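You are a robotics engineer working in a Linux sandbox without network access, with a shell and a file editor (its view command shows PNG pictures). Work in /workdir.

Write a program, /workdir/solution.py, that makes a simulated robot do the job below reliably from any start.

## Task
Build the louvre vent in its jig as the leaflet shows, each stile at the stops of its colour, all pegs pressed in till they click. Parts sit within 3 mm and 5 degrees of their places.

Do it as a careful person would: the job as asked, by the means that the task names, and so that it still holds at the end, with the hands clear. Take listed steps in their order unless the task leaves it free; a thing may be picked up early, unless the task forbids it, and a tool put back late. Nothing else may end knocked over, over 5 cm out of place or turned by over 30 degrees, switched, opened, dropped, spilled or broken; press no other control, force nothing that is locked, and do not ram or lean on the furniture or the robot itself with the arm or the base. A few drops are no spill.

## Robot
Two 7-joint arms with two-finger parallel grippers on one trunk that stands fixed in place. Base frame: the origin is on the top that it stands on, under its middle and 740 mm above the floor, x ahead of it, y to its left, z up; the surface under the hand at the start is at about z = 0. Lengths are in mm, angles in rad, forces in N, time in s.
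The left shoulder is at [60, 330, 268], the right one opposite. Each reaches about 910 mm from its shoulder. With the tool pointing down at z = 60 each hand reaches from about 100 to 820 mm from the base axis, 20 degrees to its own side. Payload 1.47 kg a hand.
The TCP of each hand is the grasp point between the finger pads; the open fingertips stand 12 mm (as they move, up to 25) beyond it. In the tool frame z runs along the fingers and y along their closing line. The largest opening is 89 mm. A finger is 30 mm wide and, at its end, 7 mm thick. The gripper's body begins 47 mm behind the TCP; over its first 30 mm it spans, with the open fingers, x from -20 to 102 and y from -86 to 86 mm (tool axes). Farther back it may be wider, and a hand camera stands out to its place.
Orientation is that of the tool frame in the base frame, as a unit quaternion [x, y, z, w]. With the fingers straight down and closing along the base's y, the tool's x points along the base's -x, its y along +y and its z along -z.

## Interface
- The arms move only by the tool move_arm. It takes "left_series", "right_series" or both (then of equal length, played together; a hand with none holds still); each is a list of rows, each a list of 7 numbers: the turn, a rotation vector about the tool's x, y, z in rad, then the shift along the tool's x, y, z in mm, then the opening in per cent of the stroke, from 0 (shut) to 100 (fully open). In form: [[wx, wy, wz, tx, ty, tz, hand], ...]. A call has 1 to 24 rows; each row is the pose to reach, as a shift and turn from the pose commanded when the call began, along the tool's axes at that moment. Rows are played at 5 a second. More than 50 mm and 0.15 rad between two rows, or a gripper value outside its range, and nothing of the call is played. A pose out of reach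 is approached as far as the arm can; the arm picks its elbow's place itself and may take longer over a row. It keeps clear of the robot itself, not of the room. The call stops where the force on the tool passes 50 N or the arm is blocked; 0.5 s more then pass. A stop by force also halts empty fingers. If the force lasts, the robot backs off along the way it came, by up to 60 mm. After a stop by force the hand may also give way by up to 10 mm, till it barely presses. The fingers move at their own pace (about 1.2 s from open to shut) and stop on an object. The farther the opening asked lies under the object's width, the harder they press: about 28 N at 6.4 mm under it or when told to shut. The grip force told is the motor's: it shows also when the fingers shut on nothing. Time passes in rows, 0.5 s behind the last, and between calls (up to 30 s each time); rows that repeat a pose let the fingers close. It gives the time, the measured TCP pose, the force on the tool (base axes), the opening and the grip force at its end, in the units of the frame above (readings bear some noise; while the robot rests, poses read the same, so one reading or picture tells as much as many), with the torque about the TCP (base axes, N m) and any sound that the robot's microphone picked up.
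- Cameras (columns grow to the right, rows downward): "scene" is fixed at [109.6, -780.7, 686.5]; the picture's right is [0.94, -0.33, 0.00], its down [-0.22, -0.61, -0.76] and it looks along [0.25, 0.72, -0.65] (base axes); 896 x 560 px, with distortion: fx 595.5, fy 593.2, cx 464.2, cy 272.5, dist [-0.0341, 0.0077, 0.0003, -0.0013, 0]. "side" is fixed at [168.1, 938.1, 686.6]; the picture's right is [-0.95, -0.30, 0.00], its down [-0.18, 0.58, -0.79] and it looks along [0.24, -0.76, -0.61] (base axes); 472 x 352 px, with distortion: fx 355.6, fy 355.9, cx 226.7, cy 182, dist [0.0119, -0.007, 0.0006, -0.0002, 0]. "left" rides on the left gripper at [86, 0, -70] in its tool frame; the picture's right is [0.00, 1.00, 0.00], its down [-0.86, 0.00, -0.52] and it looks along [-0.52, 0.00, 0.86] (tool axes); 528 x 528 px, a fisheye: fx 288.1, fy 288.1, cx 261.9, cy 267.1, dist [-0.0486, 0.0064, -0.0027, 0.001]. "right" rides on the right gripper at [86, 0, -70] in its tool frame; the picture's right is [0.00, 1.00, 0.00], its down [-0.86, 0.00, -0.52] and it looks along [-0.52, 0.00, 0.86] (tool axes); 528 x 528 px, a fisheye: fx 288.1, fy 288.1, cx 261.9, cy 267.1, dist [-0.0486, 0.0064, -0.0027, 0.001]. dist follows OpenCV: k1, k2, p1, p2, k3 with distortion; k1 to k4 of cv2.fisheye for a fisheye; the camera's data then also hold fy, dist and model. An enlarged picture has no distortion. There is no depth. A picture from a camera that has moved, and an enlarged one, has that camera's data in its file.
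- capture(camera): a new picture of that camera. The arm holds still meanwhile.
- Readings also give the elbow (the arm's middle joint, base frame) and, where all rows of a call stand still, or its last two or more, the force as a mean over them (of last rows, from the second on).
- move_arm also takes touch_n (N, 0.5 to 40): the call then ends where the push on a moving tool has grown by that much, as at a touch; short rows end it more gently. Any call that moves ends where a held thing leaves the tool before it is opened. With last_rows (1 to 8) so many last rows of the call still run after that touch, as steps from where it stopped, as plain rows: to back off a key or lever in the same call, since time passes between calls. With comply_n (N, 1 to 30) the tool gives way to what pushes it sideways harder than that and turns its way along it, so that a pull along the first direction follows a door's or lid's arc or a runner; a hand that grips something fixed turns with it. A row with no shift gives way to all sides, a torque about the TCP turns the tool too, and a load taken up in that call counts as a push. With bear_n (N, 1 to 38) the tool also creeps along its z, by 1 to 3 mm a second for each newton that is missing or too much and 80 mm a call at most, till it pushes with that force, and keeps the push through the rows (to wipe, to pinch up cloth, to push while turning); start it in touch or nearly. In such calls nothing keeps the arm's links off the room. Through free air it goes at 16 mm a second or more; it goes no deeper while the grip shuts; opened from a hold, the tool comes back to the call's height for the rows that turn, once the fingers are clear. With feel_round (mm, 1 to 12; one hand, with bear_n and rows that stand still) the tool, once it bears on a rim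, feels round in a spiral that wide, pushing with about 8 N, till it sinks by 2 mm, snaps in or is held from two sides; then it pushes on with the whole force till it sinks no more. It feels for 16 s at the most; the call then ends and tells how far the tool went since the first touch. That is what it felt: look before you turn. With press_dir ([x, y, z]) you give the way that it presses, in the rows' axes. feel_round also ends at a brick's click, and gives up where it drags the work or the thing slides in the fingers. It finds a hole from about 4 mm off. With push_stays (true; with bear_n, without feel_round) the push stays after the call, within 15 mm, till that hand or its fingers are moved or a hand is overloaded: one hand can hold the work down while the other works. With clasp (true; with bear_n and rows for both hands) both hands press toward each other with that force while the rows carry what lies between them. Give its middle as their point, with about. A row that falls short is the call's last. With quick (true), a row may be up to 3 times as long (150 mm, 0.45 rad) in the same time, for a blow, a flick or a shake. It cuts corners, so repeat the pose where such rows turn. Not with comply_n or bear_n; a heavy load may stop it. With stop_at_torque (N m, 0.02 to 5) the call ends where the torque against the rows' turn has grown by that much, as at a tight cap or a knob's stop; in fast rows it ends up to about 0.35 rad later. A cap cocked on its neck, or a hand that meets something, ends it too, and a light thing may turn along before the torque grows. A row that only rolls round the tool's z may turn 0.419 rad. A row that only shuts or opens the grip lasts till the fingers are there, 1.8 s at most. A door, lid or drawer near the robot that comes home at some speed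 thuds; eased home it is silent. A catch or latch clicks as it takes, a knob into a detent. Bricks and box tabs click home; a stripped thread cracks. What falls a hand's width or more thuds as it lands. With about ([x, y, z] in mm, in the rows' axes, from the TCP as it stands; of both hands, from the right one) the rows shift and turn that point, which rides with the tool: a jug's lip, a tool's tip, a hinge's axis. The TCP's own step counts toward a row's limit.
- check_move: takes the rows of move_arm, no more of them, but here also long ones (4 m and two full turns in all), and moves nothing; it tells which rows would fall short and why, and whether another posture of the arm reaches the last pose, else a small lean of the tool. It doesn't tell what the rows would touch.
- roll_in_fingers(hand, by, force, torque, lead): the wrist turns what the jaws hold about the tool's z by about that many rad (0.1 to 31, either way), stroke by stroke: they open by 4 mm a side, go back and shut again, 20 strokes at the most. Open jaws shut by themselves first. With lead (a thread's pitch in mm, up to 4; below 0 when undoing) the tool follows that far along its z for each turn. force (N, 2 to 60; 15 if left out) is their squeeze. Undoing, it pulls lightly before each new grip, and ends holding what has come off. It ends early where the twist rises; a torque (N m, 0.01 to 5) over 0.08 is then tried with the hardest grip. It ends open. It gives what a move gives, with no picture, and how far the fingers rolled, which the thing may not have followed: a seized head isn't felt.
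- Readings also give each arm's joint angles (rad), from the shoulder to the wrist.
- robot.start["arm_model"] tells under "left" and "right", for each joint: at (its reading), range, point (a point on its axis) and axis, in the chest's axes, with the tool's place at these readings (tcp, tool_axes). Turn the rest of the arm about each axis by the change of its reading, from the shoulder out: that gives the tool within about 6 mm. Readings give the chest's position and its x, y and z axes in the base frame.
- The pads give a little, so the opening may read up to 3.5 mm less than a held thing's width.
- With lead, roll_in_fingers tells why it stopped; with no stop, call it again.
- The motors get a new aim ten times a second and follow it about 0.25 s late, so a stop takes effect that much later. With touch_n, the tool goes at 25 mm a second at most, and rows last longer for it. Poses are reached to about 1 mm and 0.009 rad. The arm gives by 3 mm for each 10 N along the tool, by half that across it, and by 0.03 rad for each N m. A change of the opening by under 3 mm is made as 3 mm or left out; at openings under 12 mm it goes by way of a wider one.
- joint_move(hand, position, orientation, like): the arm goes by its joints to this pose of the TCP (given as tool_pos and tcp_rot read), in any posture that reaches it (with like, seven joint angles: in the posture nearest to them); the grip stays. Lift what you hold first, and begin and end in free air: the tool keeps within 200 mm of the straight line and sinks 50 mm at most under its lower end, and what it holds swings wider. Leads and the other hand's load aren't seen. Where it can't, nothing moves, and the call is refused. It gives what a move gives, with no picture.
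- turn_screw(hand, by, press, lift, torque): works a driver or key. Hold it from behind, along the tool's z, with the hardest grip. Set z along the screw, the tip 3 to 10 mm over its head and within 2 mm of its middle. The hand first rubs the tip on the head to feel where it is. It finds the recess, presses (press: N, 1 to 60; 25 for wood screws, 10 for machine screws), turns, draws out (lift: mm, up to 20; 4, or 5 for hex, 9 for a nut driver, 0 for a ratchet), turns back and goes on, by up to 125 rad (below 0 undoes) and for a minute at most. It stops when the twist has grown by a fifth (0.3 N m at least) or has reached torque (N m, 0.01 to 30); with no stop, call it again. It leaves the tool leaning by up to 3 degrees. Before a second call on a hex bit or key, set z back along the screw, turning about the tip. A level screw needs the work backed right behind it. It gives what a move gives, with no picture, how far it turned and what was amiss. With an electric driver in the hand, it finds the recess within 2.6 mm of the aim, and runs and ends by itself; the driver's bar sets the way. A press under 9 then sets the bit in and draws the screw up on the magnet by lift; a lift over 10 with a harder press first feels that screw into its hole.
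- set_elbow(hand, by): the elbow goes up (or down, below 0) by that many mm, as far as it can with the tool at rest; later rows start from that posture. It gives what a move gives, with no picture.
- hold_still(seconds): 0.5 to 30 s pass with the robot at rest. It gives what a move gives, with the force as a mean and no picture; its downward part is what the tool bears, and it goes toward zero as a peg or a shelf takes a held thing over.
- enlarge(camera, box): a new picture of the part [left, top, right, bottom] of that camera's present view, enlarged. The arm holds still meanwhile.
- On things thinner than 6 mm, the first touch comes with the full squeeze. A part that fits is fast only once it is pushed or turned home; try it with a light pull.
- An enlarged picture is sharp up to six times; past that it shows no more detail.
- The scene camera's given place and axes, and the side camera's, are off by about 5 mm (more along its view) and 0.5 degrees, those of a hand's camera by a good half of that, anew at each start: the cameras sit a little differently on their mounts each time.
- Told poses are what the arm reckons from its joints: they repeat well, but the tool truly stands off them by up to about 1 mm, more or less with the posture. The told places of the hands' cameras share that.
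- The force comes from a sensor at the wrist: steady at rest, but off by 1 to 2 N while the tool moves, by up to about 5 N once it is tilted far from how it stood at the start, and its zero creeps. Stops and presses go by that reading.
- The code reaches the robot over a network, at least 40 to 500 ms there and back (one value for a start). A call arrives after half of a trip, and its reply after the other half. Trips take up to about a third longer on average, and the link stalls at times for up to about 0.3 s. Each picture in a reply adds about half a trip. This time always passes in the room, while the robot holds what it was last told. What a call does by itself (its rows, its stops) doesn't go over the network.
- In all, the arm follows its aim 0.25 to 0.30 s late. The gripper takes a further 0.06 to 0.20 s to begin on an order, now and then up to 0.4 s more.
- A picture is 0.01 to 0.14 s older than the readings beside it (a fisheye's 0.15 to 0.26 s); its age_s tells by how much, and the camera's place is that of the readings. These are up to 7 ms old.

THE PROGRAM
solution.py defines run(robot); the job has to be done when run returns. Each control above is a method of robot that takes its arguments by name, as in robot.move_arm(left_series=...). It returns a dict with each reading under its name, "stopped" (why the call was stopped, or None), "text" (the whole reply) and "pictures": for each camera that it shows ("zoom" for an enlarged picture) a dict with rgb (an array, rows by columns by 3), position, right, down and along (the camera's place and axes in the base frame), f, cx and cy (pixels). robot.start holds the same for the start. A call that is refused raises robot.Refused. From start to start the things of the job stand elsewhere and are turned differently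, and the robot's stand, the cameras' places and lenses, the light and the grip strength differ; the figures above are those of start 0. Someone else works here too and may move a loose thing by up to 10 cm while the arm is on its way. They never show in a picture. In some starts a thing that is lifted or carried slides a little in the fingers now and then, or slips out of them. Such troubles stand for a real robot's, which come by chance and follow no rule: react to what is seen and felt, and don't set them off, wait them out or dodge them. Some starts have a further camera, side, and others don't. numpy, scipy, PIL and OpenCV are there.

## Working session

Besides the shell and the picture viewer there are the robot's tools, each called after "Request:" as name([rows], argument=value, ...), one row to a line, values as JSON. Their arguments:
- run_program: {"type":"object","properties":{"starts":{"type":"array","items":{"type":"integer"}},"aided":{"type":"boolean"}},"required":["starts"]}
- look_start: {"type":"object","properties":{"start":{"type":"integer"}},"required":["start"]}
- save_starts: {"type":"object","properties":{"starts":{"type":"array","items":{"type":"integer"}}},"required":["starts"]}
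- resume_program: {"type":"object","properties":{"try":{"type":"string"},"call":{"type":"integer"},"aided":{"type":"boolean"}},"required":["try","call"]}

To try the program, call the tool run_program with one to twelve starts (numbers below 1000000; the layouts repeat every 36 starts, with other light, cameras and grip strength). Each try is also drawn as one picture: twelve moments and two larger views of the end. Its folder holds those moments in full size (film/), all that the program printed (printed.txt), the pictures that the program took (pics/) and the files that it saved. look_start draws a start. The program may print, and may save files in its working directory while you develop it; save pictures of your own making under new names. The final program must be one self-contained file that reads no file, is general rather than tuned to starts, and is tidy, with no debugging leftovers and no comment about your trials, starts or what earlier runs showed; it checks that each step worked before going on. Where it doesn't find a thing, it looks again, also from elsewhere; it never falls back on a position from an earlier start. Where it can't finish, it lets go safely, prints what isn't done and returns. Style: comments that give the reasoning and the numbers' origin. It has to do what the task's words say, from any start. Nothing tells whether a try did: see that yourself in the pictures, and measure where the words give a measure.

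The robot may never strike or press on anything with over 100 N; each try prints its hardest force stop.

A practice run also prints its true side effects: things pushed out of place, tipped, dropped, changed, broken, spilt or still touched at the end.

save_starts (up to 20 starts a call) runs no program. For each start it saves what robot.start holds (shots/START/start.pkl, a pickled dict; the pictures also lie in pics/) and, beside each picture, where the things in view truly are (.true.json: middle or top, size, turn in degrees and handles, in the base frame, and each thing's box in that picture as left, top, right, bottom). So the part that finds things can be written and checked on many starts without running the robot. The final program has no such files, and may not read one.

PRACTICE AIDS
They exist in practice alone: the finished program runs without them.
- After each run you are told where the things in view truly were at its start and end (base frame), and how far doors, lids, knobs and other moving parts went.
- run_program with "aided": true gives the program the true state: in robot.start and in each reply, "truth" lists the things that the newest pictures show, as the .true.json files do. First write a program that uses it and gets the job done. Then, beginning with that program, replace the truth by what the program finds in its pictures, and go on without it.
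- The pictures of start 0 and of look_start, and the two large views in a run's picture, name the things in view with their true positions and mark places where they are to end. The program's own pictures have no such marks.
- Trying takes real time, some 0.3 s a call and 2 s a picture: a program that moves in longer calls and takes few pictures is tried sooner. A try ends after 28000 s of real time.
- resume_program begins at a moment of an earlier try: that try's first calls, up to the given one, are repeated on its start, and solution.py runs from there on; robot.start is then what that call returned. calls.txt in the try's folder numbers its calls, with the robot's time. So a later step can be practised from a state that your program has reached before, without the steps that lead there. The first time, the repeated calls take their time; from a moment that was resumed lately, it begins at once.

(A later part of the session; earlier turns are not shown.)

```bash
cd /workdir && sed -n 1,400p src/g_steps.py
```

```text
# ---------------------------------------------------------------------------------------------
# Grips: the tool's pose in a thing's frame. The fingers always close along the thing's y.
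# ---------------------------------------------------------------------------------------------

# With sink, the hand feels that much further down, for what the peg lies on.
Grip = namedtuple("Grip", "tool width opening cost sink", defaults=[0])
SLAT_ASIDE = 50.0       # a slat's end is as pale as lit wood, so it is looked at this far out, over the bench
SHALLOW = 37.5          # a slat held by its width is let go this short, or a finger would meet the next slat


def fingers_at(point, yaw, lean, width):
    """The tool that closes square to yaw, leans toward yaw, and has its fingertips' lowest edge
    level with the point. Both ways round: with the camera behind and in front."""
    ends = shift(*point) @ turn(EZ, yaw) @ shift(z=15 * abs(np.sin(lean))) @ turn(EY, lean)
    return [ends @ flip @ DOWN @ shift(z=-fingertip(width)) for flip in (np.eye(4), HALF_TURN)]


def bar_grips(shape, face, depths=(1,)):
    """Onto one face of a long part and across it: by its middle, or off it and leaning where room
    is short. depths are shares of the depth that the fingertips should have below that face."""
    top = pose(shape.middle, np.array([EX, np.cross(face, EX), face]).T)
    _, width, height = np.ptp(apply(inv(top), shape.body(1e4)), axis=0)
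    # That depth, the play round the part when the fingers open, and how far from its middle it can be held.
    depth, play, furthest = {RED_STILE: (22, 14, 60), BLUE_STILE: (22, 14, 60), RAIL: (13, 14, 45),
                             BEAD: (10.2, 14, 75), SLAT: (20, 8.5, 40)}[shape]
    if face[2] < 0.5:       # so little that the lower finger clears the bench when the part is tipped
        depth, play, furthest = (6.4, 12, 66) if shape is SLAT and face[1] else (9, 14, furthest)
    back = 12 * (width < 10)        # so that the camera looks along a slat's top edge, not at its end face
    grips = []
    for along, lean, spare, share in itertools.product(np.linspace(-furthest, furthest, 5), (0, -0.25, 0.25), (play, 5), depths):
        cost = abs(along) / 30 + abs(lean) * 8 + 3 * (spare < play) + 6 * (1 - share)
        grips += [Grip(top @ tool @ shift(-back), width, width + spare, cost)
                  for tool in fingers_at((along, 0, height / 2 - share * depth), 0, lean, width)]
    return grips


def standing_grips(peg):
    """From above, by the top of a peg that stands in a hole."""
    level = peg.shape.length - 11
    return [Grip(tool, peg.shape.width, peg.shape.width + 10, abs(lean) * 8)
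            for yaw, lean in itertools.product(np.arange(6) * np.pi / 6, (0, -0.25, 0.25))
            for tool in fingers_at((0, 0, level), yaw, lean, peg.shape.width)]


def free_length(grip, gap):
    """How deep a held peg can go into its hole before a finger lands beside it."""
    return apply(grip, finger_corners(gap))[:, 2].min()


def lying_grips(peg):
    """Across a lying peg and leaning toward its top, so that a leaning hand can stand it up.
    The fingertips' edge crosses its axis 10 mm from its top; the rest is free to go in."""
    point, axis = apply(peg.place, (peg.shape.length - 10) * EZ), peg.place[:3, 2]
    yaw, level, width = np.arctan2(axis[1], axis[0]), peg.shape.lowest(peg.place) + 1.5, peg.shape.width
    grips = []
    for lean, spare in itertools.product((0.97, 0.85, 0.72, 0.6), (10, 5)):
        # The fingertips' lowest corner is at level, and the crossing that far up along their edge.
        up = min((point[2] - level) / np.sin(lean), 30)
        middle = flat(*point[:2], level, yaw) @ shift((up - 15) * np.cos(lean))
        tool = inv(peg.place) @ fingers_at(middle[:3, 3], yaw, lean, width)[0]
        short = max(0, PEG_DEPTH[peg.shape] - 9 - free_length(tool, width))     # of the hole's tight part
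        grips.append(Grip(tool, width, width + spare, abs(0.85 - lean) * 4 + (spare < 10) + short))
    return grips


def fitting_grips(thing):
    """The grips with which a part can go into its seat."""
    if isinstance(thing.shape, Peg):
        return standing_grips(thing) if thing.standing else lying_grips(thing)
    for face in thing.faces[:1]:
        if thing.shape is SLAT:     # held by its edge, its end toward the camera has to stay in the picture
            return [grip for grip in bar_grips(SLAT, face) if face[1] or inv(grip.tool)[0, 3] < 35]
        if face[2] > 0:
            return bar_grips(thing.shape, face)
    return []


def rescue_grips(thing):
    """Grips that only move a lying peg. It may touch a wall; then the very edges of the pads
    have to do: across its thick end, across its shaft alone, or on its two ends. Under
    something tall the hand leans, or it rolls round the peg until one finger is at the bench."""
    peg, level = thing.shape, thing.shape.lowest(thing.place) + 1.2
    bearing, heights = np.arctan2(*thing.place[1::-1, 2]), np.linspace(0, peg.length, 40)
    holds = [(peg.length - 7 + along, 0, 0, peg.width, abs(along) / 8) for along in (0, -12, 12)]
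    holds += [(along, 0, 0, 2 * peg.profile[1, 1], 2) for along in (16, 8, 0, -5)]
    holds += [(peg.length / 2, aside, np.pi / 2, peg.length, 4 + abs(aside) / 8) for aside in (0, -9, 9, -13, 13)]
    slants = [(0, 0), (-0.3, 0), (0.3, 0), (-0.55, 0), (0.55, 0), (0, -0.3), (0, 0.3)]
    grips = []
    for (along, aside, across, width, cost), (lean, roll), (askew, spare, extra) in itertools.product(
            holds, slants, ((0, 10, 0), (0, 5, 1), (0.45, 11, 3), (-0.45, 11, 3))):
        if across and (askew or roll or lean and peg is BUTTON_PEG):
            continue        # pads that come askew turn a peg by its sides, but squeeze it out by its ends
        point = flat(*apply(thing.place, along * EZ), bearing + across + askew) @ shift(aside) @ turn(EX, roll)
        tools = [point @ tool for tool in fingers_at((0, 0, 0), 0, lean, width)]
        drop = (apply(tools[0], finger_corners(width + spare * bool(roll)))[:, 2].min() - level) / np.cos(roll)
        tools = [inv(thing.place) @ pose(-drop * point[:3, 2]) @ tool for tool in tools]
        sides = np.outer(np.interp(heights, *peg.profile.T), unit(np.cross(EZ, tools[0][:3, 2])))
        x, y, z = apply(inv(tools[0]), np.vstack([np.outer(heights, EZ) + a * sides for a in (-1, 1)])).T
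        between = y[(np.abs(x) < 14) & (z < fingertip(width) - 1)]      # of its outline, as the hand comes to it
        if (len(between) > 7 and width - 1.5 < np.ptp(between) < width + spare - 2
                and distances(apply(inv(tools[0]), peg.skin), hand_boxes(width + spare)).min() > 1):
            grips += [Grip(tool, width, width + spare, cost + extra + 4 * abs(lean) + 8 * abs(roll), 2) for tool in tools]
    return grips


def bearing_grips(thing, way):
    """The shut fingertips on top of a thing, to draw it this way. They bear with their lowest edge,
    since a slanting face would push it off. On a button they rather take the shaft: its head may tumble."""
    shape, axis = thing.shape, thing.place[:3, :3] @ thing.shape.axis
    spots, turns, rolls = [(along, thing.top - thing.middle[2], k) for k, along in enumerate((0, -35, 35))], (0,), (0,)
    if isinstance(shape, Peg):
        spots = [(along, np.interp(shape.length / 2 + along, *shape.profile.T), cost) for along, cost in ((0, 0), (10, 3))]
        turns = (0, np.pi / 2)
        if abs(unit(way) @ axis) < 0.5:     # only to roll a peg may they bear on its flank
            rolls = (0, -0.3, 0.3, -0.55, 0.55)
    grips = []
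    for (along, top, cost), across, roll, lean, flip in itertools.product(
            spots, turns, rolls, (0, -0.25, 0.25, -0.5, 0.5), (np.eye(4), HALF_TURN)):
        edge = flat(*thing.middle + along * axis, np.arctan2(axis[1], axis[0])) @ turn(EX, roll) @ shift(z=top) @ turn(EY, lean)
        tool = edge @ shift(-np.copysign(7 if across else 15, lean)) @ turn(EZ, across) @ flip @ DOWN @ shift(z=-fingertip(0))
        if (apply(tool, finger_corners(0))[:, 2].min() > shape.lowest(thing.place) + 2.5
                and distances(apply(inv(tool) @ thing.place, shape.skin), hand_boxes(1)).min() > -1):
            grips.append(Grip(inv(thing.place) @ tool, 0, 0, cost + 6 * abs(lean) + 8 * abs(roll)))
    return grips


def face_of(tool):
    """The face of a long part that a grip comes onto."""
    k = 1 + np.abs(tool[1:3, 2]).argmax()
    return -np.eye(3)[k] * np.sign(tool[k, 2])


def pressing_grips(peg):
    """The shut fingertips on a peg's top."""
    return [Grip(tool @ shift(z=15 * abs(np.tan(lean))), 0, 0, abs(lean) * 16)
            for yaw, lean in itertools.product(np.arange(6) * np.pi / 6, (0, -0.2, 0.2))
            for tool in fingers_at((0, 0, peg.shape.length), yaw, lean, 0)]


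def squared(measured, planned):
    """The grip once the pads have shut: they centre a thing and turn it parallel to themselves."""
    closing = planned[:3, 1]
    position = measured[:3, 3] + closing * (closing @ (planned[:3, 3] - measured[:3, 3]))
    return pose(position) @ turn(np.cross(measured[:3, 1], closing)) @ pose(rotation=measured[:3, :3])


def turns_of(shape, seat):
    """All the poses in which a part fills its seat."""
    count = 12 if isinstance(shape, Peg) else 2 if shape.symmetric else 1
    poses = [seat @ turn(EZ, 2 * np.pi * k / count) for k in range(count)]
    return poses + [place @ turn(EY, np.pi) for place in poses if shape is SLAT]


def tipped(shape, place, face):
    """The pose in which to let go of a thing that is held by this face, so that it comes to rest at place.

    If that face has to end at the side, the thing is stood on its far lower edge, just past its
    balance, and topples.
    """
    face = place[:3, :3] @ face
    if isinstance(shape, Peg) or face[2] > 0.5:
        return place
    corners = apply(place, shape.body(1e4))
    pivot = corners[np.argmin(corners @ (face + EZ))]
    lever = apply(place, shape.middle) - pivot
    angle = min(np.arctan2(lever @ face, lever[2]) - 0.15, 0.8)
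    return pose(pivot) @ turn(np.cross(face, EZ), angle) @ pose(-pivot) @ place


class Job(Bench):
    def __init__(self, robot):
        super().__init__(robot)
        self.lost = []              # things that went missing, each with the poses it may be in
        self.seat = np.eye(4)       # where the part of the present step is to go
        self.choice = None          # the arm and the grip that were last planned,
        self.failed = Counter()     # and how often each such choice has failed in the present step
        self.dead_ends = []         # places from which no hand could bring the present part to its seat

    # ----- Taking

    def awkward(self, arm, tool, gap, thing):
        strain = arm.strain(tool)
        room = self.room(tool, gap, thing) if strain < np.inf else 0
        return strain + max(0, 5 - room) if room > 0.5 else np.inf

    def seat_for(self, arm, thing, grip, width, seats):
        """Of the seats, the one that this arm serves best with this grip; None if there is none.
        Where they are not mere turns of one seat, they come in the order of their merit."""
        costs = [self.awkward(arm, seat @ grip, width + 6, thing) + k / (100 if apart(seat, seats[0]) < 1 else 8)
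                 for k, seat in enumerate(seats)]
        for k in np.argsort(costs)[:3]:
            tool = seats[k] @ grip
            hover = shift(z=15) @ tool @ shift(SLAT_ASIDE * (thing.shape is SLAT), 0, -70)
            if costs[k] < np.inf and arm.reaches([hover, shift(z=-6) @ tool]):
                return seats[k]
        return None

    def plan(self, thing, grips, seats):
        """An arm, a grip with which it can take the thing, and one of the seats that it can
        then bring it to. None if there are none."""
        options = []
        for arm, (k, grip) in itertools.product(self.arms, enumerate(grips)):
            failures = 3 * self.failed[arm, k] + sum(n for (other, _), n in self.failed.items() if other is arm)
            cost = grip.cost + failures + (arm is not self.active)
            bound = cost + arm.strain(thing.place @ grip.tool) + min(arm.strain(seat @ grip.tool) for seat in seats)
            options.append((bound, len(options), cost, arm, k))
        # Room is slow to reckon, so it is added only for options that could still be the best.
        checked = []
        for bound, order, cost, arm, k in sorted(options) + [(np.inf, 0, 0, None, 0)]:
            while checked and min(checked)[0] <= bound:
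                checked.sort()
                self.choice = best_arm, best = checked.pop(0)[2:]
                self.use(best_arm)
                tool = thing.place @ grips[best].tool
                if best_arm.reaches([tool @ shift(z=-70), tool]):
                    seat = self.seat_for(best_arm, thing, grips[best].tool, grips[best].width, seats)
                    if seat is not None:
                        return best_arm, grips[best], seat
            if bound == np.inf:
                return None
            cost += self.awkward(arm, thing.place @ grips[k].tool, grips[k].opening, thing)
            if cost < np.inf:
                cost += min(self.awkward(arm, seat @ grips[k].tool, grips[k].width + 6, thing) for seat in seats)
            if cost < np.inf:
                checked.append((cost, order, arm, k))

    def lose(self, thing, *hints):
        """Forget where a thing is. It will be looked for before the next part is taken."""
        rises = (-14, -4) if isinstance(thing.shape, Peg) else range(0, 41, 8) if thing.shape is SLAT else (0, 8)
        self.things.remove(thing)
        self.lost.append((thing, [*hints, *(self.seat @ shift(z=rise) for rise in rises)]))

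    def find_lost(self):
        while self.lost:
            self.find_again(*self.lost.pop())

    def approach(self, thing, arm, grip):
        """Go to 70 mm before a thing, and measure it from there."""
        note("take", to_six(grip.tool), grip[1:])
        self.travel(arm, thing.place @ grip.tool @ shift(z=-70), grip.opening)
        if not self.confirm(arm, thing, 1.5 if thing.shape is BUTTON_PEG else 4.0, widely=True):
            self.lose(thing)
            raise Gone(f"the {thing.shape.name} is not where it was seen")

    def grasp(self, thing, arm, grip):
        """Feel the way down round a thing, look again and grip."""
        self.approach(thing, arm, grip)
        name, tool = thing.shape.name, thing.place @ grip.tool
        arm.move(tool @ shift(z=-45), *[tool @ shift(z=grip.sink)] * 2, touch_n=4 if grip.sink else 6)
        if apart(arm.tool, tool) > 2.5 + grip.sink / 2 or not self.confirm(arm, thing, 1.0, least=0.3):
            arm.move(tool @ shift(z=-70))
            self.lose(thing, thing.place)
            raise Trouble(f"the {name} did not come between the fingers")
        arm.set_gap(0)
        if not grip.width - 4.5 < arm.gap < grip.width + 2:
            arm.set_gap(grip.opening)
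            arm.move(tool @ shift(z=-70))
            self.lose(thing, thing.place)
            raise Trouble(f"the {name} was not gripped")
        arm.load, arm.width, arm.taken_from, thing.views = thing, arm.gap, thing.place, []
        arm.grip = squared(inv(thing.place) @ arm.tool, grip.tool)

    def take(self, thing, arm, grip):
        self.grasp(thing, arm, grip)
        in_slot = thing.shape is SLAT and grip.width < 10
        arm.move(pose((50 * thing.place[:3, 2]) if in_slot else 35 * EZ) @ arm.aimed, stride=12)

    def fetch(self, shape, seat):
        """Take a loose part. Returns the arm, and the seat turned as suits that arm."""
        self.seat = seat
        self.find_lost()
        for height in (300, 220):
            if not self.all(shape, False):
                self.survey([shape], (0, 0), height, 16)
        loose = sorted(self.all(shape, False), key=lambda thing: (not thing.views, apart(thing.place, seat)))
        if not loose:
            raise Stuck(f"no {shape.name} was found")
        for thing in loose:
            if shape is SLAT and thing.place[2, 2] < 0:     # it is the same upside down
                thing.place = thing.place @ turn(EY, np.pi)
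            for moved in (False, True):
                shallow = shape is SLAT and not any(face[2] for face in thing.faces[:1])
                choice = self.plan(thing, fitting_grips(thing), turns_of(shape, seat @ shift(z=SHALLOW * shallow)))
                if choice:
                    self.take(thing, *choice[:2])
                    return choice[0], choice[2]
                self.dead_ends.append(thing.middle)
                if moved or not self.move_clear(thing):
                    break
        for thing in loose:
            self.drag_clear(thing)
        raise Trouble(f"no hand can bring the {shape.name} to its place")

    # ----- Laying things aside

    def free_places(self, thing, taken, face):
        """Places on the bare bench where the thing can lie, and from which it can go to its seat,
        the best first. A peg stays as it lay; a long part turns by a quarter at most."""
        shape, rest = thing.shape, np.eye(4)
        if isinstance(shape, Peg):
            propped = abs(taken[2, 2]) > 0.25       # more than a button peg slants on the bare bench
            rest = turn(np.cross(taken[:3, 2], taken[:3, 2] * (1, 1, 0)) * propped) @ pose(rotation=taken[:3, :3])
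        elif shape is SLAT or face[2] < 0:
            rest = turn(EX, np.pi / 2 * (face[1] or 1))
        rest = shift(*-apply(rest, shape.middle)[:2], -shape.lowest(rest)) @ rest
        grips = fitting_grips(Thing(shape, rest)) or bar_grips(shape, upward(rest))
        grips = [grip for grip in grips if grip.cost == min(other.cost for other in grips)]
        others = [one for other in self.things if other is not thing for one in other.solids()]
        others += [(pose(end), np.zeros(3)) for end in self.dead_ends]
        spots = np.array(list(itertools.product(range(-160, 121, 40), range(-440, 441, 40), [10])), float)
        clear = np.minimum(distances(spots, others) - min(shape.radius, 60), 50) - np.linalg.norm(spots, axis=1) / 20
        spots = spots[np.argsort(-clear)]
        spots = [*spots[spots[:, 1] > 0][:20], *spots[spots[:, 1] <= 0][:20]]       # some for each arm
        seats, options, places = turns_of(shape, self.seat), [], []
        for arm, grip in itertools.product(self.arms, grips):
            seating = min(self.awkward(arm, seat @ grip.tool, grip.width + 6, thing) for seat in seats)
            for spot, yaw in itertools.product(spots, np.arange(8) * np.pi / 4):
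                place = flat(*spot[:2], 0, yaw) @ rest
                cost = min(seating, 10) + arm.strain(place @ grip.tool) + apart(place, thing.place) / 100
                options.append((cost, len(options), place, grip))
        for cost, _, place, grip in sorted(options):
            if cost == np.inf or len(places) == 24:
                break
            if (sum(apart(place, other) < 30 for other in places) < 5
                    and distances(apply(place, shape.body(10)), others).min() > 20
                    and self.room(place @ grip.tool, grip.opening, thing) > 12):
                places.append(place)
        return places

    def let_go(self, arm):
        thing = arm.load
        thing.place = arm.tool @ inv(arm.grip)
        arm.load = None
        arm.set_gap(arm.width + 7)
        arm.move(arm.aimed @ shift(z=-25), stride=12)

    def lay_down(self, arm, place, hover=35):
        """Set the load down by touch, so that it comes to rest at place."""
        thing, release = arm.load, tipped(arm.load.shape, place, face_of(arm.grip))
        self.travel(arm, shift(z=hover) @ release @ arm.grip)
        arm.move(shift(z=-2) @ release @ arm.grip, stride=5, touch_n=5)
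        self.let_go(arm)
        thing.place = place
        if release is not place:
            self.lose(thing)        # where it toppled to has to be seen

    def move_clear(self, thing):
        """Lay a thing somewhere better, if no hand can grip it as its seat needs. False if that fails too."""
        shape = thing.shape
        if isinstance(shape, Peg):
            holds = [] if thing.standing else [(EZ, rescue_grips(thing))]
        else:
            holds = [(face, bar_grips(shape, face, (1, 0.65, 0.4))) for face in thing.faces]
        for face, grips in holds:
            places = self.free_places(thing, thing.place, face)
            releases = [tipped(shape, place, face) for place in places]
            choice = places and self.plan(thing, grips, releases)
            if choice:
                arm, grip, release = choice
                self.take(thing, arm, grip)
                self.lay_down(arm, next(place for place, other in zip(places, releases) if other is release))
                if thing not in self.things:
                    raise Gone(f"the {shape.name} had to be turned over")
                return True
        return False

    def ways_out(self, thing):
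        """Straight ways over the bench that make room for a hand round a thing, the best first.
        A peg only follows along its axis; across it, it soon rolls out from under the fingertips."""
        axis, body = thing.place[:3, :3] @ thing.shape.axis, apply(thing.place, thing.shape.body(8.0))
        across = unit(np.cross(axis, EZ))
        reach = np.abs((body - thing.middle) @ across).max() + 4
        fingers = [(thing.middle + a * axis + b * across) * (1, 1, 0) + 3 * EZ for a in (-15, 0, 15) for b in (-reach, reach)]
        wrist = thing.middle + np.outer(range(150, 301, 25), EZ)
        light = [other for other in self.things if not other.fixed or other.shape is RACK]
        solids, fast = self.solids(thing), self.solids(*light)

        def free(way, boxes):
            sunk = [(distances(body + part * way, boxes) < -1.5).sum() for part in np.linspace(0, 1, 12)]
            return max(sunk) <= sunk[0] + 1

        ways = []
        for sixteenths, far in itertools.product(range(16), (18, 28, 45, 70, 100, 140, 180)):
            if isinstance(thing.shape, Peg) and sixteenths % 8 != 4 and (sixteenths % 8 or far > 18):
                continue
            heading = apply(turn(EZ, sixteenths * np.pi / 8), across)
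            way = far * heading
            if any(np.linalg.norm(thing.middle + way - end) < 10 for end in self.dead_ends):
                continue
            if free(way, fast) and free(way - 14 * heading, solids):        # it may nudge light things
                room = min(distances(fingers + way, solids).min(), distances(wrist + way, solids).min() - 45,
                           self.back - 60 - (thing.middle + way)[0], 15)
                ways.append((far / 20 - room, len(ways), way))
        return [way for _, _, way in sorted(ways)]

    def drag_clear(self, thing):
        """Where no grip fits round a thing, the shut fingertips bear on it and draw it into the open."""
        for way in self.ways_out(thing)[:6] if abs(thing.place[2, :3] @ thing.shape.axis) < 0.6 else ():
            choice = self.plan(thing, bearing_grips(thing, way), [pose(way) @ thing.place])
```

```bash
cd /workdir && sed -n 401,790p src/g_steps.py; cat src/h_run.py
```

```text
            if choice:
                arm, grip, _ = choice
                self.approach(thing, arm, grip)
                tool = thing.place @ grip.tool
                if not arm.move(tool @ shift(z=-20), shift(z=-6) @ tool, stride=8, touch_n=3):
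                    arm.move(arm.aimed, pose(way) @ arm.aimed, stride=np.linalg.norm(way) / 20, bear_n=4)
                    thing.place = pose(way) @ thing.place
                note("drag", way, to_six(inv(tool) @ arm.tool), arm.force)
                arm.move(arm.aimed @ shift(z=-50), stride=12)
                self.lose(thing)
                raise Gone(f"the {thing.shape.name} had to be drawn into the open")

    def unload(self):
        """Get the hands empty after a trouble."""
        for arm in self.both:
            thing = arm.load
            if thing and arm.gap < arm.width - 3:
                thing.place, arm.load = arm.tool @ inv(arm.grip), None
                self.lose(thing, arm.taken_from)
                arm.move(arm.aimed @ shift(z=-40), stride=12)
            elif thing and isinstance(thing.shape, Peg) and arm.taken_from[2, 2] > 0.9:
                self.lay_down(arm, arm.taken_from)      # back into its hole: on the bench it would roll
            elif thing:
                arm.move(shift(z=50) @ arm.aimed)
                places = self.free_places(thing, arm.taken_from, face_of(arm.grip))
                releases = [tipped(thing.shape, place, face_of(arm.grip)) for place in places]
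                release = self.seat_for(arm, thing, arm.grip, arm.width, releases)
                if release is None:
                    raise Stuck(f"there is no room to lay the {thing.shape.name} down")
                self.lay_down(arm, next(place for place, other in zip(places, releases) if other is release), 60)

    # ----- Putting

    def vent(self):
        """The jig and all that is built into it so far, as one shape."""
        vent = Shape("vent")
        for thing in self.things:
            if thing.fixed and thing.shape not in (POST, LEAFLET, RACK):
                vent.add(apply(thing.place, thing.shape.points), thing.shape.tangents @ thing.place[:3, :3].T)
                vent.boxes += thing.solids()
        return vent

    def sight(self, view, others):
        """Where the vent appears in this view. The arm's own errors change with its posture."""
        seen, share = fit([view], self.vent(), np.eye(4), [0.003, 0.003, 0.004, 1.2, 1.2, 1.2], 2.5, others)
        note("sight", share, to_six(seen))
        return seen

    def hold_over(self, arm, hover, holder=None):
        """Hold the load at hover, and see how it sits in the fingers and where the vent is."""
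        thing = arm.load
        self.travel(arm, hover @ arm.grip @ shift(SLAT_ASIDE * (thing.shape is SLAT)))
        thing.place = arm.tool @ inv(arm.grip)
        # A peg is seen enlarged, together with the wood round its hole.
        view = arm.look(apply(thing.place, lattice(box(-14, 14, -14, 14, -10, thing.shape.length + 6), 1e4)) if holder else None)
        # Between the pads a thing can slide, and swivel about their closing line.
        spread = in_axes_of(inv(arm.grip), (0.01, 0.06, 0.003), (3, 0.7, 2))
        slips = [shift(x, 0, z) for x, z in ((0, 0), (5, 0), (-5, 0), (0, 4), (0, -4), (0, 8), (10, 0), (-10, 0))]
        slips += [turn(EY, angle) for angle in (0.1, -0.1, 0.2, -0.2)]
        guesses = [arm.tool @ slip @ inv(arm.grip) for slip in slips]
        if thing.shape is SLAT and arm.width < 20:      # seen edge-on, only its slide lengthwise shows
            spread, guesses = np.array([0.01, 0, 0.003, 3, 0.4, 0.3]), [thing.place @ shift(x) for x in (0, 4, -4, 8, -8)]
        place, share = best_fit([view], thing.shape, guesses, spread, 3.0, enough=0.7)
        note("held", share, to_six(inv(thing.place) @ place))
        if share < (0.4 if isinstance(thing.shape, Peg) else 0.5):
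            show(view, [thing], "held")
            raise Trouble(f"the {thing.shape.name} is not in the fingers as it was")
        thing.place, arm.grip = place, inv(place) @ arm.tool
        seen = self.sight(view, thing.solids(0.5))
        if holder:
            place, share = fit([view], holder.shape, seen @ holder.place, [0.001, 0.001, 0.005, 1, 1, 0.2], 1.5,
                               thing.solids(0.5) + self.solids(holder, thing, seen=seen))
            note("holder", share, to_six(inv(seen @ holder.place) @ place))
            seen = place @ inv(holder.place)
        show(view, [thing, Thing(self.vent(), seen)], "held")
        return seen

    def inspect(self, arm, thing, seat):
        """Measure a part that was let go, against the vent. Returns how far it is off its seat.
        Slats are as pale as the wood round them, so fewer of their edges show."""
        # The camera is moved off the plane of a slat, to see one of its faces.
        self.travel(arm, shift(z=45 * (thing.shape is SLAT)) @ arm.aimed @ shift(z=-35), FULL_GAP)
        view, shape = arm.look(), thing.shape
        seen = self.sight(view, thing.solids(0.5))
        place, share = fit([view], shape, seen @ seat, [0.02, 0.02, 0.02, 2, 2, 2], 3.0, self.solids(thing, seen=seen))
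        show(view, [Thing(shape, place), Thing(self.vent(), seen)], "inspect")
        thing.place = inv(seen) @ place
        off = np.linalg.norm(apply(thing.place, shape.body(1e4)) - apply(seat, shape.body(1e4)), axis=1).max()
        note("inspect", shape.name, share, to_six(inv(seat) @ thing.place), off)
        return off if share > (0.33 if shape is SLAT else 0.55) else np.inf

    def lay_in(self, shape, seat, hover, *way):
        """Bring a long part into its seat. hover is the pose in which it is looked at, and way are
        its poses as it goes in, all in the seat's frame."""
        arm, goal = self.fetch(shape, seat)
        thing, spin = arm.load, inv(seat) @ goal
        for _ in range(3):
            into = self.hold_over(arm, seat @ hover @ spin) @ seat
            held = spin @ arm.grip
            arm.move(into @ hover @ held, into @ way[0] @ held)
            arm.move(*[into @ step @ held for step in way], stride=4, touch_n=14)
            note("in", to_six(inv(into) @ arm.tool @ inv(held)), arm.force)
            if (inv(into) @ arm.tool @ inv(held))[2, 3] < 6.5:      # past all chamfers, it drops the rest of the way
                break
            arm.move(into @ shift(z=hover[2, 3]) @ held, stride=8)
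        else:
            raise Trouble(f"the {shape.name} does not go into its seat")
        self.let_go(arm)
        if self.inspect(arm, thing, goal) > 3.2:
            self.lose(thing)
            raise Gone(f"the {shape.name} is not fully in its seat")
        thing.fixed = True

    def put_stile(self, shape, side):
        """The stops' chamfers lead it in."""
        self.lay_in(shape, flat(STILE_X * side, 0, PLATE, -np.pi / 2), shift(z=22), shift(z=14), shift(z=-2.5))

    def put_slat(self, k):
        """A slat has 1 mm of play each way, no more than the arm's own errors.

        So it goes in tipped: one end into its groove's mouth, along to that groove's floor, then
        the other end. A groove's lower wall reaches 9 mm further out than its upper one, and there
        the slat is let down onto that wall. It then slides under the upper wall's sharp lip by its
        own weight. If it were pushed down, friction at one end could wedge it like a drawer.
        """
        stiles = self.all(RED_STILE) + self.all(BLUE_STILE)
        ends = [apply(stile.place, (k * GROOVE_PITCH + GROOVE_MOUTH, 0, 40)) for stile in stiles]
        mouth = pose((ends[0] + ends[1]) / 2) @ turn(EZ, np.arctan2(*(ends[1] - ends[0])[1::-1]))
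        seat = mouth @ turn(EX, np.pi / 4) @ shift(z=22 - GROOVE_LENGTH)
        arm, goal = self.fetch(SLAT, seat)
        slat, spin = arm.load, pose(rotation=(inv(seat) @ goal)[:3, :3])

        def follow(steps, **how):
            """Steps are along the slat, off the groove's middle, out of the seat, and a tip."""
            return arm.move(*[into @ shift(x, y, z) @ turn(EY, tip) @ held for x, y, z, tip in steps], **how)

        entry = [(-1.5, 2.3, 50.5, 0.05), (1.5, 2.3, 50.5, 0.05), (1.5, 2.3, 46.5, 0), (0.3, 2.3, 46.5, 0)]
        for _ in range(3):
            if arm.width < 20:      # half way to the next mouths, with its lowest edge at the stiles' tops
                self.feel_depth(arm, mouth @ shift(y=GROOVE_PITCH / 2) @ turn(EX, np.pi / 4) @ shift(0, 3.7, 21.7) @ spin)
            into = self.hold_over(arm, seat @ shift(-1.5, 2.3, 68) @ spin) @ seat
            held = spin @ arm.grip
            follow([(-1.5, 2.3, 68, 0), (-1.5, 2.3, 61, 0.05)])
            # In the mouths it hangs free. An end that stands on a stile pushes back with 5 N and more.
            entered = follow(np.repeat(entry, 2, axis=0), stride=4, touch_n=14) and abs(arm.force @ arm.told[:3, 2]) < 4
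            note("in", to_six(inv(into) @ arm.tool @ inv(held)), arm.force, entered)
            if entered and (arm.width < 20 or follow([(0, -2, 46.5, 0)] * 3 + [(0, -2, 41, 0), (0, -0.5, SHALLOW, 0)],
                                                     stride=4, touch_n=20)):
                break
            follow([(0, 2.3, 68, 0)], stride=8)
        else:
            raise Trouble("the slat does not go into its grooves")
        if arm.width < 20:
            # Opened by twice 2.3 mm, the lower pad lines up with the lower wall, and bears the slat.
            arm.load = None
            arm.set_gap(12.6)
            arm.move(into @ shift(0.3, 2.3, 18) @ held, stride=4, touch_n=6)
            arm.move(into @ shift(0.3, 1, 46) @ held, opening=15, stride=12)
        else:
            self.let_go(arm)
        slat.place = seat
        arm = self.push_home(slat)
        if self.inspect(arm, slat, seat) > 8:       # what was felt may have been something else
            self.lose(slat)
            self.find_lost()
            slat = next((slat for slat in self.all(SLAT, False) if apart(slat.place, seat) < 9
                         and abs(slat.place[:3, 1] @ seat[:3, 1]) > 0.98), None)
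            if slat is None:
                raise Gone("the slat is not in its grooves")
        slat.place, slat.fixed, slat.views = seat, True, []     # the grooves place it better than a picture does

    def feel_depth(self, arm, place):
        """A slat slides in the fingers, and the camera cannot tell how deep. So it is stood on both
        stiles, which also levels it. It slants by 45 degrees there."""
        tool = place @ arm.grip
        self.travel(arm, shift(z=16) @ tool)
        touched = not arm.move(shift(z=-8) @ tool, stride=2.5, touch_n=10)
        rise = arm.tool[2, 3] - tool[2, 3]
        note("depth", rise * 2 ** 0.5, touched, arm.force)
        arm.move(shift(z=rise + 12) @ tool, stride=6)
        if not touched:
            raise Trouble("the slat is not in the fingers as it was")
        arm.grip = shift(z=rise * 2 ** 0.5) @ arm.grip

    def push_home(self, slat):
        """Feel for a slat's upper edge with the shut fingertips, and push it home if it hangs.
        Returns the arm that did so."""
        grips = [Grip(tool, 0, 0, 0) for tool in fingers_at((0, 0, 22), 0, 0, 0)]
        choice = self.plan(slat, grips, [slat.place])
        if choice:
            arm, home = choice[0], slat.place @ choice[1].tool
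            self.travel(arm, home @ shift(z=-55))       # beyond it, even if it has not slid down at all
            arm.set_gap(0)
            touched = not arm.move(home @ shift(z=5), stride=5, touch_n=3)
            note("touch", to_six(inv(home) @ arm.tool), arm.force)
            if touched and (inv(home) @ arm.tool)[2, 3] < -3:
                arm.move(home @ shift(z=5), stride=3, touch_n=10)
                note("push", to_six(inv(home) @ arm.tool), arm.force)
            short = -(inv(home) @ arm.tool)[2, 3]
            arm.move(home @ shift(z=-35), stride=12)
        if not choice or not touched or short > 3:
            self.lose(slat)
            raise Gone("the slat is not fully in its grooves")
        return arm

    def put_rail(self, side):
        """Tipped, so that one shoulder drops between the stiles and then guides the other."""
        out = 1.5 * side
        way = [shift(x, y * out, z) @ turn(EY, tip) for x, y, z, tip in (
            (-4, 1, 40, 0.08), (-4, 1, 32, 0.08), (-4, 1, 21, 0.08), (2, 1, 21, 0.08), (2, 1, 16, 0.02),
            (1, 0.5, 10, 0), (0, 0, 4, 0), (0, 0, -2.5, 0))]
        self.lay_in(RAIL, shift(0, RAIL_Y * side, PLATE), *way)

    def put_bead(self, stile):
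        self.lay_in(BEAD, stile.place @ shift(z=40), shift(z=10), shift(z=5), shift(z=-1.5))

    def put_peg(self, shape, holder, mouth):
        """Push a peg through its holder and into the tight part of the stile's hole. Let go
        any higher, it would rattle there and might jump out."""
        arm, turned = self.fetch(shape, holder.place @ mouth @ shift(z=-10))
        peg, clicks = arm.load, arm.clicks
        mouth = inv(holder.place) @ turned @ shift(z=10)
        pinned = any(abs(apply(inv(holder.place), other.middle)[1]) < 10 for other in self.all(shape, True))

        def sunk():
            return -(inv(hole) @ arm.tool @ inv(arm.grip))[2, 3]

        def dab(spot):
            arm.move(spot @ shift(z=-min(free + 1, PEG_DEPTH[shape] - 6)) @ arm.grip, stride=3, touch_n=6)
            note("in", free, to_six(inv(hole) @ arm.tool @ inv(arm.grip)), arm.force)

        for _ in range(3):
            hole = self.hold_over(arm, holder.place @ mouth @ shift(z=8), holder) @ holder.place @ mouth
            free = free_length(arm.grip, arm.gap)
            enough = min(PEG_THROUGH[shape] + 2, free - 1.5)
            arm.move(hole @ shift(z=3) @ arm.grip)
            dab(hole)
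            # Its tip may stand on the holder, and then again on the stile. Rubbed over them, it
            # would swivel in the fingers, so it is lifted between tries. These lie a tip's bevel
            # apart, first along the line of sight, where the camera errs most.
            sightline = np.arctan2(*apply(arm.grip, CAMERA_AT)[1::-1])
            ring = [turn(EZ, sightline + k * np.pi / 3) @ shift(1.8) for k in (0, 3, 1, 4, 2, 5)]
            upper, lower = ring + [turn(EZ, sightline) @ shift(far) for far in (3.6, -3.6)], ring
            if holder.shape is BEAD and pinned:     # it can only swing about its other peg
                lower = [pose(far * mouth[1, :3]) for far in (1.8, -1.8, 3.6, -3.6, 5.4, -5.4)] + ring
            elif holder.shape is BEAD:              # it lies loose, and may be further off
                lower = ring + [turn(EZ, k * np.pi / 6) @ shift(3.4) for k in range(12)]
            for level, tries in ((5, upper), (enough, lower)):
                centre = hole
                for offset in [*tries, np.eye(4)]:      # the last brings a bead back to where it lay
                    if level - 10 < sunk() < level:
                        arm.move(shift(z=2.5) @ arm.tool)
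                        hole = centre @ pose(offset[:3, 3])
                        arm.move(hole @ shift(z=-sunk()) @ arm.grip)
                        dab(hole)
            if sunk() >= enough:
                break
            arm.move(shift(z=8 + sunk()) @ arm.tool, stride=8)
        else:
            raise Trouble(f"the {shape.name} does not go into its hole")
        depth = sunk()
        arm.move(arm.tool)      # takes the push off
        self.let_go(arm)
        peg.place = holder.place @ mouth @ shift(z=-depth)
        peg.fixed, peg.clicked = True, arm.clicks > clicks
        show(self.look_at(arm, peg), [peg], "freed")

    def ease_in(self, peg):
        """Take a peg whose tip stands beside the lower hole, and feel round for that hole."""
        choice = self.plan(peg, standing_grips(peg), [peg.place])
        if choice is None:
            raise Trouble(f"no hand can grip the {peg.shape.name}")
        arm, grip, _ = choice
        self.grasp(peg, arm, grip)
        start, clicks = arm.tool, arm.clicks
        arm.move(*[arm.aimed] * 3, bear_n=12, feel_round=3)
        note("eased", to_six(inv(start) @ arm.tool), arm.force, arm.clicks - clicks)
        self.let_go(arm)
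        peg.clicked = arm.clicks > clicks

    def press_peg(self, shape, holder, mouth):
        """Press a peg with the shut fingertips until it clicks."""
        seat = holder.place @ mouth @ shift(z=-PEG_DEPTH[shape])
        self.seat = holder.place @ mouth @ shift(z=-10)
        if not any(apart(peg.place, seat) < 30 for peg in self.all(shape, True)):
            self.put_peg(shape, holder, mouth)
        peg = min(self.all(shape, True), key=lambda peg: apart(peg.place, seat))
        if self.failed:
            self.ease_in(peg)
        if peg.clicked:
            return
        choice = self.plan(peg, pressing_grips(peg), [seat])
        if choice is None:
            raise Trouble(f"no hand can press the {shape.name}")
        arm, grip, _ = choice
        home = shift(z=seat[2, 3] - peg.place[2, 3]) @ peg.place @ grip.tool
        clicks = arm.clicks
        self.travel(arm, shift(z=26) @ home, 0)
        arm.move(shift(z=-3) @ home, stride=5, touch_n=3)
        note("touch", to_six(inv(home) @ arm.tool), arm.force)
        for force in (22, 38):
            if arm.stopped or force > 22:
                arm.move(*[arm.aimed] * 10, bear_n=force, comply_n=1)
                note("press", to_six(inv(home) @ arm.tool), arm.force, arm.clicks - clicks)
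            proud = arm.tool[2, 3] - home[2, 3]
            if arm.clicks > clicks or not -2 < proud < 16:
                break
        arm.move(shift(z=28) @ home)
        peg.place, peg.clicked = shift(z=max(proud, 0) + seat[2, 3] - peg.place[2, 3]) @ peg.place, arm.clicks > clicks
        if proud < -2 and not peg.clicked:
            self.lose(peg)
            raise Gone(f"the {shape.name} is not in its hole")
        if not peg.clicked:
            raise Trouble(f"the {shape.name} did not click")

    # ----- The job

    def attempt(self, name, step):
        """Try a step until it works. What has failed is shunned in the next try."""
        self.failed.clear()
        self.dead_ends.clear()
        fresh = True
        for _ in range(10):
            try:
                self.unload()
                for arm in self.arms:
                    if arm.wound or not fresh:
                        self.use(arm)
                        self.park(arm)
                        arm.unwind()
                fresh = True
                return step()
            except Gone as trouble:
                print(f"{name}: {trouble}")
            except (Trouble, self.both[0].robot.Refused) as trouble:
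                print(f"{name}: {trouble}")
                self.failed[self.choice or (None, 0)] += 1
                fresh = self.failed.total() % 2
        raise Stuck("it failed ten times")

    def calibrate_arms(self):
        able = [arm for arm in self.both[::-1] if self.calibrate(arm)]
        if not able:
            raise Trouble("no hand gets round the jig to measure it")
        self.arms = able

    def find_parts(self):
        """All of the kit, before any of it is touched: each part is also in the way of the others."""
        self.survey([RED_STILE, BLUE_STILE, RAIL], (0, -300), 380, 6)
        self.survey([SLAT, BLOCK, BEAD], (-40, 330), 360, 6)
        slats = self.all(SLAT)
        if slats:
            middle = np.mean([slat.middle[:2] for slat in slats], 0)
            self.things = [thing for thing in self.things if thing.shape is not RACK]
            self.things.append(Thing(RACK, flat(*middle, 0, yaw_of(slats[0].place)), True))
        self.search_block()
        self.survey([BUTTON_PEG], self.all(BLOCK)[0].middle if self.all(BLOCK) else (0, 300), 300, 5)

    def steps(self):
        """The leaflet's steps in their order, each with its name."""
        yield "find the jig", self.find_jig
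        yield "calibrate the cameras", self.calibrate_arms
        yield "find the leaflet", self.find_leaflet
        yield "find the parts", self.find_parts
        yield "red stile", lambda: self.put_stile(RED_STILE, -1)
        yield "blue stile", lambda: self.put_stile(BLUE_STILE, 1)
        for k in range(-2, 3):
            yield f"slat {k + 3}", functools.partial(self.put_slat, k)
        for side in (-1, 1):
            yield "rail", functools.partial(self.put_rail, side)
        for step, rail, x in itertools.product((self.put_peg, self.press_peg), self.all(RAIL), (-STILE_X, STILE_X)):
            yield "corner peg", functools.partial(step, CORNER_PEG, rail, shift(x, 0, 40))
        for stile in self.all(RED_STILE) + self.all(BLUE_STILE):
            yield "cover bead", functools.partial(self.put_bead, stile)
        for step, bead, x in itertools.product((self.put_peg, self.press_peg), self.all(BEAD), (-BUTTON_Y, BUTTON_Y)):
            yield "button peg", functools.partial(step, BUTTON_PEG, bead, shift(x, 0, 12))

    def finish(self):
        """Leave nothing in the fingers, and take the hands out of the way."""
        failures = (Trouble, Stuck, self.both[0].robot.Refused)
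        with contextlib.suppress(*failures):
            self.unload()
        for arm in self.both:
            with contextlib.suppress(*failures):
                if arm.load:        # no free place was found for it: it is set down where it is
                    arm.move(shift(z=-arm.tool[2, 3]) @ arm.aimed, stride=5, touch_n=4)
                    self.let_go(arm)
            arm.load = None
            with contextlib.suppress(*failures):
                self.park(arm)


def run(robot):
    job = Job(robot)
    try:
        for name, step in job.steps():
            job.attempt(name, step)
        print("The vent is built.")
    except Stuck as trouble:
        print(f"Not done: '{name}' and all steps after it, because {trouble}.")
    finally:
        job.finish()
```

```bash
cd /workdir && cat src/a_head.py && sed -n 1,175p src/b0_shape.py && cat dev/v1.py dev/sub.py
```

```text
"""Builds the louvre vent in its jig."""
import contextlib
import functools
import itertools
from collections import Counter, namedtuple

import cv2
import numpy as np
from scipy import ndimage, optimize
from scipy.spatial.transform import Rotation

# ---------------------------------------------------------------------------------------------
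# Poses: 4 x 4 matrices in mm, in the base frame unless said otherwise
# ---------------------------------------------------------------------------------------------

EX, EY, EZ = np.eye(3)


def pose(position=(0, 0, 0), rotation=np.eye(3)):
    matrix = np.eye(4)
    matrix[:3, :3] = rotation
    matrix[:3, 3] = position
    return matrix


def shift(x=0.0, y=0.0, z=0.0):
    return pose((x, y, z))


def turn(axis, angle=1.0):
    return pose(rotation=cv2.Rodrigues(np.asarray(axis, float) * angle)[0])


def flat(x, y, z, yaw):
    return shift(x, y, z) @ turn(EZ, yaw)


def inv(matrix):
    return np.linalg.inv(matrix)


def apply(matrix, points):
    return np.asarray(points, float) @ matrix[:3, :3].T + matrix[:3, 3]


def rotvec(matrix):
    return Rotation.from_matrix(matrix[:3, :3]).as_rotvec()


def from_six(six):
    """The pose of a rotation vector and a shift, in the order of a row of move_arm."""
    return shift(*six[3:]) @ turn(six[:3])


def to_six(matrix):
    return np.r_[rotvec(matrix), matrix[:3, 3]]


def yaw_of(matrix):
    return np.arctan2(matrix[1, 0], matrix[0, 0])


def wrap(angle):
    return (angle + np.pi) % (2 * np.pi) - np.pi


def unit(vector):
    return vector / np.maximum(np.linalg.norm(vector, axis=-1, keepdims=True), 1e-9)


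def apart(a, b):
    return np.linalg.norm(a[:3, 3] - b[:3, 3])


def angle_apart(a, b):
    return np.linalg.norm(rotvec(inv(a) @ b))


DOWN = turn(EY, np.pi)          # the tool with its fingers down and its camera toward -x
HALF_TURN = turn(EZ, np.pi)


class Trouble(Exception):
    """A step did not work."""


class Stuck(Exception):
    """There is nothing left to try."""


class Gone(Trouble):
    """A thing was moved, or it fell. That is no fault of the arm or the grip that was chosen."""


# ---------------------------------------------------------------------------------------------
# The shapes of the kit and of the hand. Sizes were measured in enlarged pictures of them.
# ---------------------------------------------------------------------------------------------

def box(x0, x1, y0, y1, z0, z1):
    """A box as its middle's pose and its half sizes."""
    low, high = np.array([x0, y0, z0], float), np.array([x1, y1, z1], float)
    return pose((low + high) / 2), np.abs(high - low) / 2


def lattice(one_box, pitch):
    middle, half = one_box
    axes = [np.linspace(-size, size, int(np.ceil(2 * size / pitch)) + 1) for size in half]
    return apply(middle, np.stack(np.meshgrid(*axes), -1).reshape(-1, 3))


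def distances(points, boxes):
    """How far each point is from the nearest of the boxes; below 0 inside one."""
    nearest = np.full(len(points), np.inf)
    for middle, half in boxes:
        out = np.abs(apply(inv(middle), points)) - half
        nearest = np.minimum(nearest, np.linalg.norm(np.maximum(out, 0), axis=1) + np.minimum(out.max(1), 0))
    return nearest


class Shape:
    """A rigid thing: points along its edges, patches of known colour and the boxes it fills."""

    axis = EX       # its long direction

    def __init__(self, name, symmetric=False):
        self.name = name
        self.symmetric = symmetric      # the same after half a turn about its z
        self.points, self.tangents = np.zeros((0, 3)), np.zeros((0, 3))
        self.patches, self.boxes = [], []
        self.plain = np.zeros((0, 2, 3))    # pairs of points on one face, with no edge between them

    def add(self, points, tangents):
        self.points = np.vstack([self.points, points])
        self.tangents = np.vstack([self.tangents, np.broadcast_to(tangents, points.shape)])

    def line(self, start, end, pitch=3.0):
        start, end = np.array(start, float), np.array(end, float)
        count = max(2, round(np.linalg.norm(end - start) / pitch))
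        self.add(start + np.outer((np.arange(count) + 0.5) / count, end - start), unit(end - start))

    def rectangle(self, x0, x1, y0, y1, z, pitch=3.0):
        corners = [(x0, y0, z), (x1, y0, z), (x1, y1, z), (x0, y1, z)]
        for start, end in zip(corners, corners[1:] + corners[:1]):
            self.line(start, end, pitch)

    def ring(self, x, y, z, radius, count=20):
        angles = np.arange(count) * 2 * np.pi / count
        out = np.c_[np.cos(angles), np.sin(angles), 0 * angles]
        self.add((x, y, z) + radius * out, np.cross(EZ, out))

    def hole(self, x, y, z, radius):
        self.ring(x, y, z, radius)
        self.patch("dark", x - 1, x + 1, y - 1, y + 1, z)

    def cuboid(self, x0, x1, y0, y1, z0, z1):
        self.rectangle(x0, x1, y0, y1, z0)
        self.rectangle(x0, x1, y0, y1, z1)
        for x, y in itertools.product((x0, x1), (y0, y1)):
            self.line((x, y, z0), (x, y, z1))
        self.solid(x0, x1, y0, y1, z0, z1)

    def patch(self, colour, x0, x1, y0, y1, z):
        self.patches.append((colour, lattice(box(x0, x1, y0, y1, z, z), 14)))

    def flanks(self, colour, x, y, z0, z1):
        """Patches on both long sides. They show when the thing has fallen over."""
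        self.patches += [(colour, lattice(box(-x, x, side, side, z0, z1), 14)) for side in (-y, y)]

    def plain_strip(self, x0, x1, y, z):
        pairs = [[(x, y, z), (x + 3, y, z)] for x in range(x0, x1 - 2, 2)]
        self.plain = np.vstack([self.plain, pairs])

    def solid(self, x0, x1, y0, y1, z0, z1):
        self.boxes.append(box(x0, x1, y0, y1, z0, z1))

    def solids(self, place, grow=0.0):
        return [(place @ middle, half + grow) for middle, half in self.boxes]

    def body(self, pitch):
        return np.vstack([lattice(one, pitch) for one in self.boxes])

    def lowest(self, place):
        return apply(place, self.body(1e4))[:, 2].min()

    def skin(self):
        """Points all over its surface, to measure distances from."""
        points = self.body(4.0 if self.radius < 170 else 10.0)
        return points[distances(points, self.boxes) > -0.01]

    def radius(self):
        return np.linalg.norm(self.body(1e4), axis=1).max()

    def middle(self):
        corners = self.body(1e4)
        return (corners.min(0) + corners.max(0)) / 2

    def edges(self, eye):
        """The edge points, with their tangents, that an eye sees (all in the shape's frame)."""
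        # The boxes are shrunk a little, or each would hide its own edges.
        shown = ~hidden(self.points, eye, self.solids(np.eye(4), -0.25))
        return self.points[shown], self.tangents[shown]


class Peg(Shape):
    """A round thing along z, from (z, radius) pairs. Its outline depends on where the eye is."""

    axis = EZ

    def __init__(self, name, profile, rims, colour):
        super().__init__(name, symmetric=True)
        self.profile = np.array(profile, float)
        self.length, self.width = self.profile[-1, 0], 2 * self.profile[:, 1].max()
        self.rims, self.colour = rims, colour
        for (z0, r0), (z1, r1) in zip(profile, profile[1:]):
            if z1 > z0:
                radius = 0.85 * max(r0, r1)     # a square post that the round one nearly covers
                self.solid(-radius, radius, -radius, radius, z0, z1)
                heights = np.arange(z0 + 2, z1 - 1, 3.0)
                if len(heights) > 2:
                    self.patches.append((colour, np.outer(heights, EZ)))

    def lowest(self, place):
        return place[2, 3] + (self.profile @ (place[2, 2], -np.hypot(*place[2, :2]))).min()

    def edges(self, eye):
        outline = Shape(self.name)
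        bearing, distance = np.arctan2(eye[1], eye[0]), max(np.hypot(eye[0], eye[1]), 1e-6)
        for (z0, r0), (z1, r1) in zip(self.profile, self.profile[1:]):
            if z1 > z0:
                # Sight lines graze a cone where its radius, carried on to the eye's level, is
                # the eye's distance from the axis times the cosine of the angle round it.
                cosine = (r0 + (r1 - r0) * (eye[2] - z0) / (z1 - z0)) / distance
                for side in (-1, 1) if abs(cosine) < 1 else ():
                    angle = bearing + side * np.arccos(cosine)
                    out = np.array([np.cos(angle), np.sin(angle), 0])
                    outline.line(r0 * out + z0 * EZ, r1 * out + z1 * EZ, 1.0)
        for z, radius in self.profile[self.rims]:
            outline.ring(0, 0, z, radius, round(5 * radius))
        rays = outline.points[:, None] + unit(eye - outline.points)[:, None] * np.arange(0.5, 50)[:, None]
        radii = np.interp(rays[..., 2], *self.profile.T, left=0, right=0)
        shown = ~(np.hypot(rays[..., 0], rays[..., 1]) < radii - 0.2).any(1)
        return outline.points[shown], outline.tangents[shown]


# The jig's frame is the frame of the whole job: its origin is on the bench under the middle of
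# the plate, x points from the red stops to the blue ones, z up.
PLATE = 12.0                    # the plate's thickness
FRAME_TOP = PLATE + 40          # the top of stiles and rails in the jig
STILE_X, RAIL_Y = 91.0, 117.0   # middles of the stiles and the rails; the corner holes are there
BUTTON_Y = 54.0                 # the button pegs' holes, along a stile
GROOVE_PITCH, GROOVE_MOUTH = 36.0, 19.0     # a groove's mouth lies that far beyond its pitch mark
GROOVE_WIDTH, GROOVE_LENGTH = 8.9, 49.5     # the grooves slant by 45 degrees
BLOCK_TOP, BLOCK_FLOOR = 20.0, 8.0          # the peg block's top and the floor of its holes
LEAFLET_FOOT = 190.0                        # how far the leaflet's foot plate reaches back
BLOCK_HOLES = (-51.0, -17.0, 17.0, 51.0)    # along it; wide ones at y = 18, narrow ones at -18


def make_jig():
    jig = Shape("jig")
    jig.rectangle(-125, 125, -152, 152, PLATE)
    jig.solid(-125, 125, -152, 152, 0, PLATE)
    for a in (-1, 1):
        jig.ring(116 * a, 0, PLATE, 3.75)
        jig.ring(0, 142 * a, PLATE, 3.75)
        for b in (-1, 1):
from t8 import *
import time
job,st=lostjob(sys.argv[1])
for t in job.things: print(t.shape.name, f6(t.place), t.fixed) if t.shape in (RED_STILE,BLUE_STILE,RAIL) else 0
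n,p,h=st['lost'][0]; thing=Thing(SH[n],p); job.things.append(thing); print('lost',n,f6(p),thing.faces)
job.seat=flat(-STILE_X,0,PLATE,-np.pi/2)
for face in thing.faces:
    grips=bar_grips(thing.shape,face,(1,.65,.4))
    places=job.free_places(thing,thing.place,face); print(len(places),[f6(p) for p in places[:24:4]])
    rel=[tipped(thing.shape,p,face) for p in places]
    for arm in job.arms:
        print(arm.side,'pick',sorted(round(job.awkward(arm,thing.place@g.tool,g.opening,thing),1) for g in grips)[:5])
        print('room',sorted((round(job.room(thing.place@g.tool,g.opening,thing),1) for g in grips),reverse=True)[:5])
        print('rel',[round(min(job.awkward(arm,r@g.tool,g.width+6,thing) for g in grips[:60:3]+grips[1:60:3]),1) for r in rel[:8]])
        print('rel room',[round(max(job.room(r@g.tool,g.width+6,thing) for g in grips[:60:3]+grips[1:60:3]),1) for r in rel[:8]])
def sub(f,*pairs):
    f=f if f[0]=='/' else '/workdir/'+f
    s=open(f).read()
    for a,b in zip(pairs[::2],pairs[1::2]):
        assert s.count(a)==1,(f,a,s.count(a)); s=s.replace(a,b)
    open(f,'w').write(s)
```

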